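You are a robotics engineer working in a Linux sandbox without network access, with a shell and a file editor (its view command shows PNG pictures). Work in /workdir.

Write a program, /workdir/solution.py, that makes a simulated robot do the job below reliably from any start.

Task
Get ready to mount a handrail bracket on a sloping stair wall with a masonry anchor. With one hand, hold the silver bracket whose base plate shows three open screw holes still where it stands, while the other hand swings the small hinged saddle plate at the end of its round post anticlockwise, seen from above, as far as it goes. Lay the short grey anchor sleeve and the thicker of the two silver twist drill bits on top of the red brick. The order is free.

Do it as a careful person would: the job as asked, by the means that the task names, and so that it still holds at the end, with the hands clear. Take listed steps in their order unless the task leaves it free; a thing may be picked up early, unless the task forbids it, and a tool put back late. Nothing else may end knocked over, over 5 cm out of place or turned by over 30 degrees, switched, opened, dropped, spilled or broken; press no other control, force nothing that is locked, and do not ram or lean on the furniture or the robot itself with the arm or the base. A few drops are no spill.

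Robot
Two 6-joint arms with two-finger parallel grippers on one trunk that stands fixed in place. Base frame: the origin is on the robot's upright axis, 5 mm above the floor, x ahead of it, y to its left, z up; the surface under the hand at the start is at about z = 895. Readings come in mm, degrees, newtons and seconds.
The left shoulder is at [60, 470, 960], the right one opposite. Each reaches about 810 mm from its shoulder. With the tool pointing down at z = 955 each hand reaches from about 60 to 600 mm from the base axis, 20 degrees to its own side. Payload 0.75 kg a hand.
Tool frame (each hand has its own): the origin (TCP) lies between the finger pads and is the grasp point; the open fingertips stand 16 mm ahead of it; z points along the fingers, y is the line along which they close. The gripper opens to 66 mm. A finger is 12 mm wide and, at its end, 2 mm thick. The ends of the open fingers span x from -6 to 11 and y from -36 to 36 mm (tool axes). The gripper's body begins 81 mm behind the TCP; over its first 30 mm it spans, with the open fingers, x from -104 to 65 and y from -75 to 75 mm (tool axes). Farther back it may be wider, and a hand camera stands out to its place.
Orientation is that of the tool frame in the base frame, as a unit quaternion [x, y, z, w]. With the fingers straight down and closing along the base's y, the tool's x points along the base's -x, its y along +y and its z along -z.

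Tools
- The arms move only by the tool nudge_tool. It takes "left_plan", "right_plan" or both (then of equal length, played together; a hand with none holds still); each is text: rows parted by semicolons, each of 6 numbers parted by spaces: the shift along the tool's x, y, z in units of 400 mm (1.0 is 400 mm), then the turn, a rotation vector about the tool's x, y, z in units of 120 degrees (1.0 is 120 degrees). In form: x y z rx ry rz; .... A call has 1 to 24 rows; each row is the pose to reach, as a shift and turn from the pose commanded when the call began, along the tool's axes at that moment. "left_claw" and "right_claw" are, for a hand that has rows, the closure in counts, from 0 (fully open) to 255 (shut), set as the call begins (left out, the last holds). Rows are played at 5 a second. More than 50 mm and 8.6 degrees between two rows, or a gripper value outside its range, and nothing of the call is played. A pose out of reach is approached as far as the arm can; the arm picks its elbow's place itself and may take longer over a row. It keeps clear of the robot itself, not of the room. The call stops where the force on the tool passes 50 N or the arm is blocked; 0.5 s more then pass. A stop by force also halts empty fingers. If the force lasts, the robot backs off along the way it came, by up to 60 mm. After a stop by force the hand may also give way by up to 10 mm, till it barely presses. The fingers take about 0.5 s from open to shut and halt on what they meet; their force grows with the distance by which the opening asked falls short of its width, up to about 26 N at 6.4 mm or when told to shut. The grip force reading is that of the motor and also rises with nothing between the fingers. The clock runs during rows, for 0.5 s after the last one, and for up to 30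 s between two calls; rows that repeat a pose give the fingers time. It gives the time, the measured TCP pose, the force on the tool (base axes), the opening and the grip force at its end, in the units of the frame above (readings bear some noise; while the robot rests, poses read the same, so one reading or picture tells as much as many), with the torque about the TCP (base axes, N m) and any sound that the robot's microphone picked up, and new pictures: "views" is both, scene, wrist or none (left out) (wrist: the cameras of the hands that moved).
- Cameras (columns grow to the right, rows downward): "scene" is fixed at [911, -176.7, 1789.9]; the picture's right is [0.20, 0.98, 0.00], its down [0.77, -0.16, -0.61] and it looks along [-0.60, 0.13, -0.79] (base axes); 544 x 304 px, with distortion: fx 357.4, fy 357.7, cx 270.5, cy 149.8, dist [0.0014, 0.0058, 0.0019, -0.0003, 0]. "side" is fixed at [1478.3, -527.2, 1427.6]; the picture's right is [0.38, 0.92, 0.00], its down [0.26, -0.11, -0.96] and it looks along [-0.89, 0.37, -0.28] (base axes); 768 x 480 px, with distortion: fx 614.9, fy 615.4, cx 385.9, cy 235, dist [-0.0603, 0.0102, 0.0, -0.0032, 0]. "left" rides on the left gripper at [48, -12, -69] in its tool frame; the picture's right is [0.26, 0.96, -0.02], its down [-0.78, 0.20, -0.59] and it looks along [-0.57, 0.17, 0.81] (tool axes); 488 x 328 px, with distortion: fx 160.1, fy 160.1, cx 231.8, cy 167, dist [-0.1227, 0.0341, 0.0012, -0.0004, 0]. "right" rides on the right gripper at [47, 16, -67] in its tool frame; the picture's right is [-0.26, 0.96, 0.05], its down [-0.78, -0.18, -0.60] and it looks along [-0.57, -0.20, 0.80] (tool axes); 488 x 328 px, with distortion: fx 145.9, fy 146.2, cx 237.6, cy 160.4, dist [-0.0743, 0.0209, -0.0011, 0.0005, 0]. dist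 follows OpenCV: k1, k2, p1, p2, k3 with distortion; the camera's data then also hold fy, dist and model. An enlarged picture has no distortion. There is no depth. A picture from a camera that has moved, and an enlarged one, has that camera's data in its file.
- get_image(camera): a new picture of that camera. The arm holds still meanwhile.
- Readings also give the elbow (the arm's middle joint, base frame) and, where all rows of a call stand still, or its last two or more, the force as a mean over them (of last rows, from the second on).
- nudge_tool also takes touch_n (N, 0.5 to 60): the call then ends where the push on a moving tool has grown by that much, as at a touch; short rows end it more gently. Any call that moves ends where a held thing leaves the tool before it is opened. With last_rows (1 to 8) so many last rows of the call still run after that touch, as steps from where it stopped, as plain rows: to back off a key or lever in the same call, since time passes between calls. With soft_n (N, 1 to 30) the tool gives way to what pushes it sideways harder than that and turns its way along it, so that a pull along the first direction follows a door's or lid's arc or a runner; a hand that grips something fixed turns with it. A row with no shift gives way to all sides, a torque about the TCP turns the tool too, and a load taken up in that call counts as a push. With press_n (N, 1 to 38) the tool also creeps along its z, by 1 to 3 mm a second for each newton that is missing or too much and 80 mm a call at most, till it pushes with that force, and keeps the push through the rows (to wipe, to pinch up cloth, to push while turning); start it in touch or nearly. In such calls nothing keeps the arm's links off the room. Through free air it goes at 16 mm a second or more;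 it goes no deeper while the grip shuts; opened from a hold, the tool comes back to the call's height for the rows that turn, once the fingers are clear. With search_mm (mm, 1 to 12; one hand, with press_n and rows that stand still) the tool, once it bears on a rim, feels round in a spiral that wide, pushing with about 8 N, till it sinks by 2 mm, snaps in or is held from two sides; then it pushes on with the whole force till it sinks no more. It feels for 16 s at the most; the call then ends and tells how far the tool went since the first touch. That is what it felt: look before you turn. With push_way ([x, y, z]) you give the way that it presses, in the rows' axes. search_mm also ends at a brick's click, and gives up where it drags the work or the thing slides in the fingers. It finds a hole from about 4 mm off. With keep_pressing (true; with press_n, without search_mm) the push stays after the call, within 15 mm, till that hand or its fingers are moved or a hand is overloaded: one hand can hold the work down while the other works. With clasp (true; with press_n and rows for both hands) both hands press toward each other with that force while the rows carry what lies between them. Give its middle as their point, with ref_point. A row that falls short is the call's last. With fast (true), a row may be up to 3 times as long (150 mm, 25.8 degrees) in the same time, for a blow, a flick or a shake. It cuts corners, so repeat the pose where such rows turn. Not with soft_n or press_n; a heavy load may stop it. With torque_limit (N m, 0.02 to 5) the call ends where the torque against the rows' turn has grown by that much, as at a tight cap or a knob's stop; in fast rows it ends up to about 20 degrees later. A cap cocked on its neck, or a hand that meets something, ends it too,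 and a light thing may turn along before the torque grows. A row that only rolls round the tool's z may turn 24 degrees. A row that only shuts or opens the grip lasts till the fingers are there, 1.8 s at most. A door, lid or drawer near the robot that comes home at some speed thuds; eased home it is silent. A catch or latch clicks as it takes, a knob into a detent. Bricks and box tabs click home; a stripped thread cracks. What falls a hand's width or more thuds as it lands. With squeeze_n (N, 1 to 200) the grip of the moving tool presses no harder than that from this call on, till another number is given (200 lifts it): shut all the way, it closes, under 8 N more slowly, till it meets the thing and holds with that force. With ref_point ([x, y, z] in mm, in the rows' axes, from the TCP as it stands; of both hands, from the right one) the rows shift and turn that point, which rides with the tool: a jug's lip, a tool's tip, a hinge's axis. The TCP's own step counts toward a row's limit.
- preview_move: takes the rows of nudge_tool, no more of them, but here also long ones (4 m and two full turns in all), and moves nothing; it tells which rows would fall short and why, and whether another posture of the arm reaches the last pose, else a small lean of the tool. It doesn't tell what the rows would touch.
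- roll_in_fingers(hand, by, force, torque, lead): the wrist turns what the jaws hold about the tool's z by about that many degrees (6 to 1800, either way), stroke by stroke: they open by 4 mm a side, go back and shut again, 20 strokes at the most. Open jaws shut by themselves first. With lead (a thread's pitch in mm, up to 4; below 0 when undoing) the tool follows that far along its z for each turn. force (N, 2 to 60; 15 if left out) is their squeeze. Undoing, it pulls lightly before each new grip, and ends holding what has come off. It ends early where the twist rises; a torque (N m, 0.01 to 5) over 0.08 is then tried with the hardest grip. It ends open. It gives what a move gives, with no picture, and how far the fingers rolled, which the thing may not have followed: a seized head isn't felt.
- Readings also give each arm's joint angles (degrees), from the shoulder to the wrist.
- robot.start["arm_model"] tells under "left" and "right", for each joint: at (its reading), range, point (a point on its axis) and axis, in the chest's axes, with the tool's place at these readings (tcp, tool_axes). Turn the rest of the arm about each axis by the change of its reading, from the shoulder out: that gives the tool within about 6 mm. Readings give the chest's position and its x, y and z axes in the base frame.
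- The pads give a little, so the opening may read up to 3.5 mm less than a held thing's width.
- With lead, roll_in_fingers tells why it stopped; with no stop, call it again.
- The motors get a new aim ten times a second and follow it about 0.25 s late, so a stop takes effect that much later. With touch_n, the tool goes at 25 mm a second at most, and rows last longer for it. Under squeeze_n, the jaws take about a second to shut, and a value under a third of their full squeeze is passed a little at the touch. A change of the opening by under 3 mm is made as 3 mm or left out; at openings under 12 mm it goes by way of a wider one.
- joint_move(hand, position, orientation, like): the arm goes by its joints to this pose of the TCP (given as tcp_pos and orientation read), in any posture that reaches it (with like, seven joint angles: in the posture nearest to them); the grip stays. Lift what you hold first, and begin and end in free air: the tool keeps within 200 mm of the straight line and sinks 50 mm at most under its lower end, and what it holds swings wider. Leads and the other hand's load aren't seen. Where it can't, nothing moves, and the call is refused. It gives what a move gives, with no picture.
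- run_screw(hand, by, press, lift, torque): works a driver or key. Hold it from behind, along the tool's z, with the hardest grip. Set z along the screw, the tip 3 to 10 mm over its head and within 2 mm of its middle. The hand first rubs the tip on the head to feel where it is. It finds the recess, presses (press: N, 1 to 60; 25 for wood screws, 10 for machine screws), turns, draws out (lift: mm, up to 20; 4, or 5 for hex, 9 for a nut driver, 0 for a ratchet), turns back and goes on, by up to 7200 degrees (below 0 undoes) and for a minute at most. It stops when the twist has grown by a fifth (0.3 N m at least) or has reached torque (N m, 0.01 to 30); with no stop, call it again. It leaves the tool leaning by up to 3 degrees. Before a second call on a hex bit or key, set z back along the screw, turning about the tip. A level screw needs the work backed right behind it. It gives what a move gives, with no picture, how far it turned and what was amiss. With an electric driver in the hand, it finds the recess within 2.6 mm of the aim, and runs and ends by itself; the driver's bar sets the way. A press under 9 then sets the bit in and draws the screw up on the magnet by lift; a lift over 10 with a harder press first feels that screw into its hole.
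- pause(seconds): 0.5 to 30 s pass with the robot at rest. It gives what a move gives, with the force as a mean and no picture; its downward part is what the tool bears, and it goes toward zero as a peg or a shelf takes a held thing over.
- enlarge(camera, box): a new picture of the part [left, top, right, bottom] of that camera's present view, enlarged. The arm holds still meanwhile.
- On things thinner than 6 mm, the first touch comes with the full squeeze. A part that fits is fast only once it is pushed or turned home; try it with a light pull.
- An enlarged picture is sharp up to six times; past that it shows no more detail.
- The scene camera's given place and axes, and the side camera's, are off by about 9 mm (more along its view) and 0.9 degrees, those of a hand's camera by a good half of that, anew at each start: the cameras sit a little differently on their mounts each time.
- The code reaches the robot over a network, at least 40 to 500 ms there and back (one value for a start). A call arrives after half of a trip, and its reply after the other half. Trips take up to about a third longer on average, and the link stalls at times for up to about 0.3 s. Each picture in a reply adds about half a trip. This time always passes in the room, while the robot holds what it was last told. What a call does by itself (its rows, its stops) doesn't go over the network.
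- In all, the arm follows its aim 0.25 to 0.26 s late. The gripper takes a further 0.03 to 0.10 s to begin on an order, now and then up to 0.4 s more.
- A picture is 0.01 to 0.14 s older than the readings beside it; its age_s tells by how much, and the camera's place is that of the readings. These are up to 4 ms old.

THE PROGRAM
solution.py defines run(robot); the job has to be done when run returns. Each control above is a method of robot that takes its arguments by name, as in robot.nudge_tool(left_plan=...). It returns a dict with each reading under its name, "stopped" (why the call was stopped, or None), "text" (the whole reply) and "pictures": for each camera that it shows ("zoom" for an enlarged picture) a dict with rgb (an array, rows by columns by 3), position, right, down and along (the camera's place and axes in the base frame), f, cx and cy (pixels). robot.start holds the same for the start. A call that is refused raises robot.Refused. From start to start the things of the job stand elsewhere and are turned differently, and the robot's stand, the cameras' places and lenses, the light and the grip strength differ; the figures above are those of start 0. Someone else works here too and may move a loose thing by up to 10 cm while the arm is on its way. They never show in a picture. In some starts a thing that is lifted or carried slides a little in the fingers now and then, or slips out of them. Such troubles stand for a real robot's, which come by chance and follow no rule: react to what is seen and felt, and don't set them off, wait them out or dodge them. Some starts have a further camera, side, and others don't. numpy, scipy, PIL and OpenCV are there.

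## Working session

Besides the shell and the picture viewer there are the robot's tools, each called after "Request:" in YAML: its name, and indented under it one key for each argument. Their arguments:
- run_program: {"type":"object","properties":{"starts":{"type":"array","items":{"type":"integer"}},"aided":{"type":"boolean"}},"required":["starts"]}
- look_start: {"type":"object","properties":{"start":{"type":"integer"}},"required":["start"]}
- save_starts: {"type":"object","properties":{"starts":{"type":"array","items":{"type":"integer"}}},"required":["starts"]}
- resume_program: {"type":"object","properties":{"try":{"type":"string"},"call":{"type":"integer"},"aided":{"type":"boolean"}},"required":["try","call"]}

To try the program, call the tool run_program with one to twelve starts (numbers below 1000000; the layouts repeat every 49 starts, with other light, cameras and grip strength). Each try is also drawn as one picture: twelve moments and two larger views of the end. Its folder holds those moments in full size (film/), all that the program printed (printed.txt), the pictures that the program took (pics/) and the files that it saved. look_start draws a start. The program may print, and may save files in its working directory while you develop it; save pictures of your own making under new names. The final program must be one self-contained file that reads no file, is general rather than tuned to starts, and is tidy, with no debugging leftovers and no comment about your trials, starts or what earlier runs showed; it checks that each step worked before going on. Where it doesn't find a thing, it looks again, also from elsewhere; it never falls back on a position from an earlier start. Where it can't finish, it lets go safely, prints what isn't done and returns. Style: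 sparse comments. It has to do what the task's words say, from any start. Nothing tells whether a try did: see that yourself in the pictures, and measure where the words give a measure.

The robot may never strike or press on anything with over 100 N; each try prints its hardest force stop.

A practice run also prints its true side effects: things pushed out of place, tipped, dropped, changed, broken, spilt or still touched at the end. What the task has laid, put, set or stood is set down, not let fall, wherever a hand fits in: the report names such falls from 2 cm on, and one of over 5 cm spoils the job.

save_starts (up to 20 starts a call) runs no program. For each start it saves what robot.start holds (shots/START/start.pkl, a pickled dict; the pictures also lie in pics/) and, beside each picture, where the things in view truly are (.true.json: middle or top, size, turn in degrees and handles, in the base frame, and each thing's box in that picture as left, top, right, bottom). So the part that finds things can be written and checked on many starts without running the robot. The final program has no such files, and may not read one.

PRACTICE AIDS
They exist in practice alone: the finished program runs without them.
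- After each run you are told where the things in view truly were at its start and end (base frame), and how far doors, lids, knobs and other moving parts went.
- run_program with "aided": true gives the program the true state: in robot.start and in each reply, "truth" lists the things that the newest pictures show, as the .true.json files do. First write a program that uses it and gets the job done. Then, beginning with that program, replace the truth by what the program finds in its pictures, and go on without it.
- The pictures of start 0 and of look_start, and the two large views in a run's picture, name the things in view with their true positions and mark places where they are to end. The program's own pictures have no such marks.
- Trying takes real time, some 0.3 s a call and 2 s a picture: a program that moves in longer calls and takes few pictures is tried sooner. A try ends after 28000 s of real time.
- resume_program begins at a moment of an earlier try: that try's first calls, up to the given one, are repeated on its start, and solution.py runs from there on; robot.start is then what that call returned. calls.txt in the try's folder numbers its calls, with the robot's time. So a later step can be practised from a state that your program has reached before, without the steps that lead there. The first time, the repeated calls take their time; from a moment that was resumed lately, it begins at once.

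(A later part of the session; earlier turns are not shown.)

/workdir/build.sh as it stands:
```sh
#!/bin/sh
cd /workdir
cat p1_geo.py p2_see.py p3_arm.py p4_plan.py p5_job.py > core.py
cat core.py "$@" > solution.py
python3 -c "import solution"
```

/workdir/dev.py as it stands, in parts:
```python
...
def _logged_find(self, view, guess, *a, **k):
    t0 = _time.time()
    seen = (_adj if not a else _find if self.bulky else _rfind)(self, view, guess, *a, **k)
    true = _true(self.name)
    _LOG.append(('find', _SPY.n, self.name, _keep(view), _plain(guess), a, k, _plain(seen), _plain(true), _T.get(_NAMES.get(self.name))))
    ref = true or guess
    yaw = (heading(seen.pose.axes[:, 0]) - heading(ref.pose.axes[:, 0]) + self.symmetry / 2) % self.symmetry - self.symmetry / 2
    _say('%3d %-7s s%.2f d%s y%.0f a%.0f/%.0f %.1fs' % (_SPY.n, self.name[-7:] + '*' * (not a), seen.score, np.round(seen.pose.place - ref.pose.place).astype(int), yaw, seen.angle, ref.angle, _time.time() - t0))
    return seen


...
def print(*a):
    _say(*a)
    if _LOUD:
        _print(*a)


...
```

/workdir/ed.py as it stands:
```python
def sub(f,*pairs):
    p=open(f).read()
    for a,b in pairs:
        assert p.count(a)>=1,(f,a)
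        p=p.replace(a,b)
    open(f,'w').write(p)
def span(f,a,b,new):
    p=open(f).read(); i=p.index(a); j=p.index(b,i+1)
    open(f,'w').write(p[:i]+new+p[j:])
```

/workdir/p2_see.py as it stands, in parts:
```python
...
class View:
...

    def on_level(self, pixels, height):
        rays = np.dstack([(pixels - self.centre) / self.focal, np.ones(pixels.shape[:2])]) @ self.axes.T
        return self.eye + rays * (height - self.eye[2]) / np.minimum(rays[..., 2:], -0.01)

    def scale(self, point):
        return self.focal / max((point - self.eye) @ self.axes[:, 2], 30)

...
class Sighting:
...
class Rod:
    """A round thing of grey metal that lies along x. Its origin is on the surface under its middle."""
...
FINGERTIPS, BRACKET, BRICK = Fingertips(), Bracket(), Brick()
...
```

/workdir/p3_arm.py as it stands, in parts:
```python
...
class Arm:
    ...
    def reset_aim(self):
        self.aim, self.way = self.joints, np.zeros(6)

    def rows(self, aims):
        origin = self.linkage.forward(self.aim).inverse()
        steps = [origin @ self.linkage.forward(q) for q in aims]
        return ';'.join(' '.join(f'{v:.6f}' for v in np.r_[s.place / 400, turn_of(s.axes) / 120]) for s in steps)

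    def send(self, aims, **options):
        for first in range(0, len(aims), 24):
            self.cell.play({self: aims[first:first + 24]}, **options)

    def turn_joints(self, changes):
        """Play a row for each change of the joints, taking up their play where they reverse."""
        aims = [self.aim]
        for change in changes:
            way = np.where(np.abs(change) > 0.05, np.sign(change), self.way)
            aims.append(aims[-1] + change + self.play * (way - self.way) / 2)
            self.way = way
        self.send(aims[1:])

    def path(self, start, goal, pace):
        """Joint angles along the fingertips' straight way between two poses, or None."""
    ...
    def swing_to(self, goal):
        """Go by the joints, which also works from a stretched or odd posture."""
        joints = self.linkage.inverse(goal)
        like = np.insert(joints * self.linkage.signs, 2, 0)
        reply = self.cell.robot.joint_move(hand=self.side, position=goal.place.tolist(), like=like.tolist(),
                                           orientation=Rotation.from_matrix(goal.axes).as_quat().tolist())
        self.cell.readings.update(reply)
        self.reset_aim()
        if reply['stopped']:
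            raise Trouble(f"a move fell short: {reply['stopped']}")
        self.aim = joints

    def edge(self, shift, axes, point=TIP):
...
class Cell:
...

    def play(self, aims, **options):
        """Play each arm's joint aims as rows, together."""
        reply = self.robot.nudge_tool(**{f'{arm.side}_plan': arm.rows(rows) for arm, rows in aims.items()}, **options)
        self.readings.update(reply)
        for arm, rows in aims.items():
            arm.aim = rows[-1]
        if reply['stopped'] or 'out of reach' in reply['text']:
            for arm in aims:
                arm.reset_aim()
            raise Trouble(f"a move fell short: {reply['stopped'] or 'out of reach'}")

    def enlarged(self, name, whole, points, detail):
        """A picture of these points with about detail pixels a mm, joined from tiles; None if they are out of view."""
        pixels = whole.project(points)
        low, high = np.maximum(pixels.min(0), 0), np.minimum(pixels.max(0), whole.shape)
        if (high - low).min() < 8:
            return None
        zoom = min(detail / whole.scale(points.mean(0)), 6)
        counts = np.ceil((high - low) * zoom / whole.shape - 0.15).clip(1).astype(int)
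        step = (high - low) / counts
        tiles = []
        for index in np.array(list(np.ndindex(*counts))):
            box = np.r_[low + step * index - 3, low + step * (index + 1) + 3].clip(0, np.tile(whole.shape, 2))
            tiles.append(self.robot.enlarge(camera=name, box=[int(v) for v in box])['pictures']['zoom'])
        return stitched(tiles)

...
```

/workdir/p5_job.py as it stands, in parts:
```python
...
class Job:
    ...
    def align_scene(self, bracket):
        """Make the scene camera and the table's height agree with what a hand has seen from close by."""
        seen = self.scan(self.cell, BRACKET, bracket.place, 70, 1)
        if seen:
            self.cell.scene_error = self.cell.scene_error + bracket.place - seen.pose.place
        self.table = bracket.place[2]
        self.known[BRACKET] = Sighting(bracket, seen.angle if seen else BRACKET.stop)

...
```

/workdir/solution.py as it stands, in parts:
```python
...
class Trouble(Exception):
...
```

```bash
cd /workdir && cat p2_see.py | tail -n +331
```

```text
            for radius in (19.8, 22.3):
                rim = self.rail - radius * about_y(s * 41)[:, 0]
                yield line(rim - 12.5 * Y, rim + 12.5 * Y, 10)
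                yield arc(self.rail + s * 13 * Y, -radius * X, radius * Z, np.linspace(-37, 37, 8))

    def post_edges(self, eye):
        across = (eye - self.pivot) * [0, 1, 1]
        front, flank, ahead = 7.9 * unit(across), 7.9 * np.cross(unit(across), X), 7.9 / max(size(across), 9)
        for s in (-1, 1):
            rim = self.pivot * Z + ahead * front + s * np.sqrt(1 - ahead ** 2) * flank
            yield line(rim - 17 * X, rim + 54 * X, 20)
        for x in (-17.8, 49.4, 54.8):
            yield arc(self.pivot * Z + x * X, front, flank, np.linspace(-65, 65, 6))

    @staticmethod
    def plate_edges(eye):
        for s in (-1, 1):
            z = 6.2 * (s * eye[1] < 23.4)
            yield line((-50, s * 23.4, z), (15.3, s * 23.4, z), 16)
        for x, far in ((-55.2, eye[0] > -55.2), (20.4, eye[0] < 20.4)):
            yield line((x, -18.6, 6.2 * far), (x, 18.6, 6.2 * far), 12)

    def hides(self, points, eye, saddle):
        lifted = points + 1.5 * unit(eye - points)
        hidden = np.any([solid.hides(lifted, eye, -0.7) for solid in (self.post, self.upright, self.hinge)], axis=0)
        ray = saddle.local(lifted[:, None] + unit(eye - points)[:, None] * np.arange(0, 130, 1.5)[:, None]) - self.rail
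        x, y, z = np.moveaxis(ray, -1, 0)
        hidden |= ((np.abs(np.hypot(x, z) - 21.05) < 1.15) & (np.abs(y) < 12.9) & (np.abs(z) < -0.86 * x)).any(1)
        for solid in hand_solids(14) if self.holder else ():
            hidden |= solid.hides(self.holder.local(points), self.holder.local(eye), 2)
        return hidden

    def confirms(self, view, sighting):
        """Only the bare bracket shows its screw holes."""
        agreement, parts, _ = self.agreement(view, sighting)
        return super().confirms(view, sighting) and agreement[parts == 'hole'].sum() > 0.25 * max(sum(parts == 'hole'), 8)


class Brick(Shape):
    name = 'brick'
    height = 65.0
    middle = np.array([0, 0, 40.0])
    radius = 125
    solids = [box((-107, 107), (-51, 51), (0, height))]
    symmetry = 180
    grain = 6.0
    detail = 0.5

    def outline(self, eye, angle):
        half = np.array([106.5, 50, self.height / 2])
        centre = half * Z
        curves = []
        for k, a, b in product(range(3), (-1, 1), (-1, 1)):
            along, first, second = np.roll(np.eye(3), -k, 0) * [[1], [a], [b]]
            facing = [(eye - centre - n * half) @ n > 0 for n in (first, second)]
            if facing[0] != facing[1]:
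                middle, reach = centre + (first + second) * half, along * (half - 4)
                curves.append(('edge', line(middle - reach, middle + reach, int(half[k] / 3.5))))
        return join(curves)

    def likely(self, view, middles):
        return (sample(view.grey, view.project(middles[:, None]))[:, 0] > 100) | ~view.shows(middles)

    def rough_scores(self, view, sighting, shifts):
        points = sighting.pose(self.outline(sighting.pose.local(view.eye), 0)[0][::2])
        inner = points + 0.15 * (points.mean(0) - points)
        filled = sample(view.grey, view.project(inner + shifts[:, None])).mean(1) / 200
        return super().rough_scores(view, sighting, shifts) + 0.5 * filled

    def likeness(self, view, sighting):
        top = sighting.pose(list(product(np.linspace(-95, 95, 12), np.linspace(-40, 40, 6), [self.height])))
        top = top[view.shows(top)]
        if len(top) < 10:
            return 0.0
        return min(1, sample(view.grey, view.project(top)[None]).mean() / 170)

    def find(self, view, *args):
        return super().find(view.repainted(200 * redness(view.rgb)), *args)

    def adjusted(self, view, guess):
        """A close view shows few of its edges, so it may only shift a good guess a little."""
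        view = view.repainted(200 * redness(view.rgb))
        starts = [replace(guess, pose=guess.pose @ Pose([0, y, z])) for y in (0, -14, 14) for z in (0, -10, 10)]
        fits = [self.refine(view, start, guess, np.array([6, 12, 6, 2, 2, 5, 1])) for start in starts]
        return best([replace(fit, score=fit.score - (size(fit.pose(self.middle) - guess.pose(self.middle)) / 55) ** 2) for fit in fits])


class Chart:
    """A view redrawn to scale on a level plane, with the patches of fine streaks that bare metal shows."""
    pitch = 0.4

    def __init__(self, view, centre, radius):
        self.eye, self.corner = view.eye, centre - [radius, radius, 0]
        ticks = self.pitch * np.arange(5 * int(2 * radius / self.pitch / 5))
        grid = self.corner + np.dstack(np.meshgrid(ticks, ticks, 0))
        pixels = view.project(grid)
        shown = view.shows(grid[2::5, 2::5]).repeat(5, 0).repeat(5, 1)
        self.shown = morphed(shown.astype(np.uint8), cv2.MORPH_ERODE, 7)
        self.rgb = sample(view.rgb, pixels)
        self.grey = np.log(sample(view.grey, pixels) + 30)
        self.red = redness(self.rgb)
        self.gleams = morphed(self.grey, cv2.MORPH_TOPHAT, 9)
        self.amid_red = morphed((self.red > 0.5).astype(np.uint8), cv2.MORPH_BLACKHAT, 35).astype(np.float32)
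        contrasts = (morphed(self.grey, cv2.MORPH_CLOSE, n) - morphed(self.grey, cv2.MORPH_OPEN, n) for n in (9, 15))
        self.streaks = [np.maximum(contrast * (1 - self.red), 0.3 * self.amid_red) * self.shown for contrast in contrasts]

    def at(self, image, points):
        return sample(image, (points - self.corner)[..., :2] / self.pitch)

    def patches(self, least, most):
        for streaks, level in product(self.streaks, np.geomspace(0.025, 0.25, 7)):
            mask = morphed(morphed((streaks > level).astype(np.uint8), cv2.MORPH_CLOSE, 5), cv2.MORPH_OPEN, 7)
            _, labels, stats, _ = cv2.connectedComponentsWithStats(mask)
            for label, (x, y, width, height, count) in enumerate(stats):
                if label and least < count * self.pitch ** 2 < most:
                    rows, columns = np.nonzero(labels[y:y + height, x:x + width] == label)
                    yield self.corner + self.pitch * np.column_stack([columns + x, rows + y, 0 * rows])

    def strips(self, length, width):
        """The straight strips that make up the patches; things that touch share a patch."""
        normals = arc(0 * X, X, Y, np.arange(0, 180, 3))[0]
        for patch in self.patches(0.4 * length * width, 2 * length * width + 1500):
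            rest = np.ones(len(patch), bool)
            while rest.sum() * self.pitch ** 2 > 0.35 * length * width:
                offsets = (patch - patch.mean(0)) @ normals.T
                offsets -= offsets.min() - 10
                counts = [np.bincount(row.astype(int), minlength=int(offsets.max()) + 10) for row in offsets[rest][::3].T]
                votes = cv2.GaussianBlur(np.float32(counts), (21, 1), width / 3)
                angle, offset = np.unravel_index(votes.argmax(), votes.shape)
                inside = np.abs(offsets[:, angle] - offset - 0.5) < width / 2 + 1.5
                rest &= ~inside
                yield patch[inside]


class Rod:
    """A round thing of grey metal that lies along x. Its origin is on the surface under its middle."""
    bulky = False
    symmetry = 180
    detail = 2.8
    least_score = 0.25

    def __init__(self, name, length, width, taper):
        self.name, self.length, self.width, self.taper = name, length, width, taper
        self.middle, self.radius = Z * width / 2, length / 2
        self.core, self.flanks = np.linspace(-0.3, 0.3, 9) * width, np.array([-1, 1]) * (width / 2 + 5)
        self.solids = [box((-length / 2, length / 2), (-width / 2, width / 2), (0, width))]

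    def measured(self, chart, strip, height):
        """A strip as a sighting of this rod, scored by its length, its width and its look."""
        def probe(image, xs, ys):
            return chart.at(image, frame(np.dstack(np.meshgrid(xs, ys * slant, 0))))

        frame = Pose(strip.mean(0), about_z(heading(np.linalg.eigh(np.cov(strip[:, :2].T))[1][:, 1])))
        eye, along = frame.local(chart.eye), frame.local(strip)[:, 0]
        slant = np.hypot(1, eye[1] / eye[2])
        ends = np.array([along.min(), along.max()])
        beyond = ends[:, None] + np.outer([-1, 1], [2.5, 4, 5.5])
        ends += [1, -1] * (0.5 + 0.4 * (self.width - self.taper) * np.abs(eye[0] - ends) / eye[2])
        excess = np.ptp(ends) / self.length - 1
        if abs(excess) > 0.55:
            return Sighting(frame)

        xs, ys = np.arange(ends[0] + 2, ends[1] - 2, chart.pitch), np.arange(-10, 10, chart.pitch)
        on_red = probe(chart.red, xs, self.flanks).mean() > 0.55
        band = self.band(chart, probe, xs, ys, on_red) + 1e-6
        frame = frame.moved(frame.axes[:, 1] * np.average(ys, weights=band) * slant)

        free = np.array([probe(chart.shown, stretch, self.core).all() for stretch in beyond])
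        if free.all() or excess > 0:
            doubt = np.hypot(height / eye[2], 0.02 + 0.8 / self.length) * (1 + on_red)
            middle, length_fit = ends.mean(), np.exp(-(excess / doubt) ** 2 / 10)
        else:
            middle = (ends + [self.radius, -self.radius])[free.argmax()]
            length_fit = 0.5 * free.any() * ramp(excess, -0.6, -0.2)
        width_fit = ramp(abs(band.sum() * chart.pitch - self.width - 0.4 + 1.2 * on_red) - self.taper, 2.8, 1.6)
        strength = np.median(probe(chart.streaks[1], xs, self.core)) + 1e-6
        runs_on = max(probe(chart.streaks[1], stretch, self.core).mean(0).min() for stretch in beyond) / strength
        look = 1 if on_red else self.look(chart, probe, xs, strength, size(eye))
        score = length_fit * width_fit * ramp(runs_on, 0.4, 0.15) * look
        return Sighting(Pose(frame(middle * X) - self.middle, frame.axes), score=score, on_red=on_red)

    @staticmethod
    def band(chart, probe, xs, ys, on_red):
        """Where the metal is across a strip; unlike its shadow, it varies lengthwise."""
        if on_red:
            return ramp(probe(chart.amid_red, xs, ys).mean(1), 0.3, 0.5)
        changes = np.abs(np.gradient(probe(chart.grey, xs, ys), axis=1)) * probe(chart.shown, xs, ys)
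        changes = np.minimum(changes, np.percentile(changes, 95)).mean(1)
        return ramp((changes - changes.min()) / (np.ptp(changes) + 1e-6), 0.3, 0.55)

    def look(self, chart, probe, xs, strength, distance):
        """How much a strip looks like grey, gleaming metal on the plain, light bench: 0 to 1."""
        rim = np.linspace(xs[0] - 9, xs[-1] + 9, 30)
        clear = (probe(chart.shown, rim, self.flanks) > 0) & (probe(chart.red, rim, self.flanks) < 0.2)
        if clear.mean() < 0.3:
            return 0.0
        clutter = np.percentile(probe(chart.streaks[0], rim, self.flanks)[clear], 70) / strength
        dark, light = np.percentile(probe(chart.grey, rim, self.flanks)[clear], [22, 85])
        crosswise, lengthwise = np.abs(np.gradient(probe(chart.grey, xs, np.arange(-7, 8) * chart.pitch))).mean((1, 2))
        grain = crosswise / (lengthwise + 1e-6)
        colour = probe(chart.rgb, xs, self.core).mean((0, 1)) + 1
        gleam = np.percentile(probe(chart.gleams, xs, self.core).max(0), 60)
        # From close by it mirrors the dark hand.
        shade = probe(chart.grey, xs, self.core).mean() - light + 0.15 * ramp(distance, 330, 130)
        uneven = light - dark - self.length / 400
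        return np.prod([ramp(grain, 1.5, 2.6), ramp(grain, 13, 8.5), ramp(strength, 0.05, 0.1), ramp(gleam, 0.02, 0.045),
                        ramp(np.ptp(colour) / colour.mean(), 0.34, 0.22), ramp(shade, -0.74, -0.5),
                        ramp(clutter, 0.25, 0.12), ramp(uneven, 0.32, 0.12), ramp(np.exp(light) - 30, 115, 155)])

    def find(self, view, guess, reach, swing, height):
        chart = Chart(view, guess.pose(self.middle), reach + self.radius + 25)
        found = [self.measured(chart, strip, max(height, 9)) for strip in chart.strips(self.length, self.width)]
        found = [one for one in found if one.score > 0 and one.on_red == guess.on_red]
        yaws = [(heading(one.pose.axes[:, 0] @ guess.pose.axes) + 90) % 180 - 90 for one in found]
        found = [one for one, yaw in zip(found, yaws) if abs(yaw) < swing + 8]
        if not found:
            return replace(guess, score=0.0)
        lead = max(found, key=lambda one: one.score / 2 ** sum(size(one.pose.place - decoy) < 25 for decoy in guess.decoys))
        alike = [one for one in found if one.score > 0.8 * lead.score and size(one.pose.place - lead.pose.place) < 12]
        way = sum(one.pose.axes[:, 0] * np.sign(one.pose.axes[:, 0] @ lead.pose.axes[:, 0]) for one in alike)
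        way = way if way @ guess.pose.axes[:, 0] >= 0 else -way
        pose = Pose(np.median([one.pose.place for one in alike], axis=0), about_z(heading(way)))
        return replace(lead, pose=pose, roomiest=self.roomiest(chart, pose))

    def roomiest(self, chart, pose):
        """The place near the middle where the least other metal lies in the fingers' way."""
        def clutter(x):
            beside = np.meshgrid(x + np.arange(-14, 15), np.outer([-1, 1], self.width / 2 + np.arange(6, 17)), 0)
            return (chart.at(chart.streaks[0], pose(np.dstack(beside))) > 0.12).mean() + abs(x) / 2000

        return min(range(-6, 7, 2), key=clutter)

    def confirms(self, view, sighting):
        return sighting.score > 0.55


FINGERTIPS, BRACKET, BRICK = Fingertips(), Bracket(), Brick()
SLEEVE, BIT = Rod('anchor sleeve', 38, 9.8, 2), Rod('thick drill bit', 102, 8, 0)
```

```bash
cd /workdir && grep -n "cell.play\|\.play(" p*.py *.py | grep -v "^core\|^solution" | sort -u | head; python3 - <<'E'
import ast,re,collections
src=open('core.py').read()
t=ast.parse(src)
names=set()
for n in ast.walk(t):
    if isinstance(n,(ast.FunctionDef,ast.ClassDef)): names.add(n.name)
    elif isinstance(n,ast.Name) and isinstance(n.ctx,ast.Store): names.add(n.id)
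    elif isinstance(n,ast.Attribute) and isinstance(n.ctx,ast.Store): names.add(n.attr)
    elif isinstance(n,ast.arg): names.add(n.arg)
    elif isinstance(n,ast.alias): names.add(n.asname or n.name)
for n in sorted(names):
    if len(re.findall(r'\b'+n+r'\b',src))<2: print('once',n)
print(collections.Counter(len(l)//10*10 for l in src.split('\n') if len(l)>=120))
E
cat ed.py; cat dv.sh
```

```text
p3_arm.py:114:            self.cell.play({self: aims[first:first + 24]}, **options)
once __call__
once __matmul__
once on_level
Counter({120: 29, 130: 4})
def sub(f,*pairs):
    p=open(f).read()
    for a,b in pairs:
        assert p.count(a)>=1,(f,a)
        p=p.replace(a,b)
    open(f,'w').write(p)
def span(f,a,b,new):
    p=open(f).read(); i=p.index(a); j=p.index(b,i+1)
    open(f,'w').write(p[:i]+new+p[j:])
#!/bin/sh
# dv.sh 034 : compact dev logs
for d in runs/$1*; do echo "== $d"; cut -c1-90 $d/dev.txt | grep -E "${2:-.}" | sed 's/ [0-9.]*s$//; s/ a0\/0//; s/ill bit/bit/; s/bracket /br /' | tr -s ' ' | tr '\n' ';'; echo; done
```

```bash
cd /workdir && python3 - <<'E'
from ed import *
span('p2_see.py','    def on_level(self','    def scale(self','')
sub('p2_see.py',("    bulky = False\n    symmetry = 180\n","    bulky = False\n"))
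sub('dev.py',("    ref = true or guess\n","    ref = true or guess\n    Rod.symmetry = 180\n"))
sub('p5_job.py',("Sighting(bracket, seen.angle if seen else BRACKET.stop)","Sighting(bracket)"))
span('p3_arm.py','    def send(self, aims','    def turn_joints','''    def send(self, aims, **options):
        for first in range(0, len(aims), 24):
            part = aims[first:first + 24]
            reply = self.cell.robot.nudge_tool(**{f'{self.side}_plan': self.rows(part)}, **options)
            self.arrived(reply, part[-1])

    def arrived(self, reply, aim):
        self.cell.readings.update(reply)
        self.aim = aim
        if reply['stopped'] or 'out of reach' in reply['text']:
            self.reset_aim()
            raise Trouble(f"a move fell short: {reply['stopped'] or 'out of reach'}")

''')
sub('p3_arm.py',('''        self.cell.readings.update(reply)
        self.reset_aim()
        if reply['stopped']:
            raise Trouble(f"a move fell short: {reply['stopped']}")
        self.aim = joints
''','''        self.way = np.zeros(6)
        self.arrived(reply, joints)
'''))
span('p3_arm.py','    def play(self, aims','    def enlarged','')
E
grep -n "on_level" *.py | grep -v "^core\|^solution" | head -3; ./build.sh && awk 'length>125' solution.py | wc -l
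```

```text
7
```

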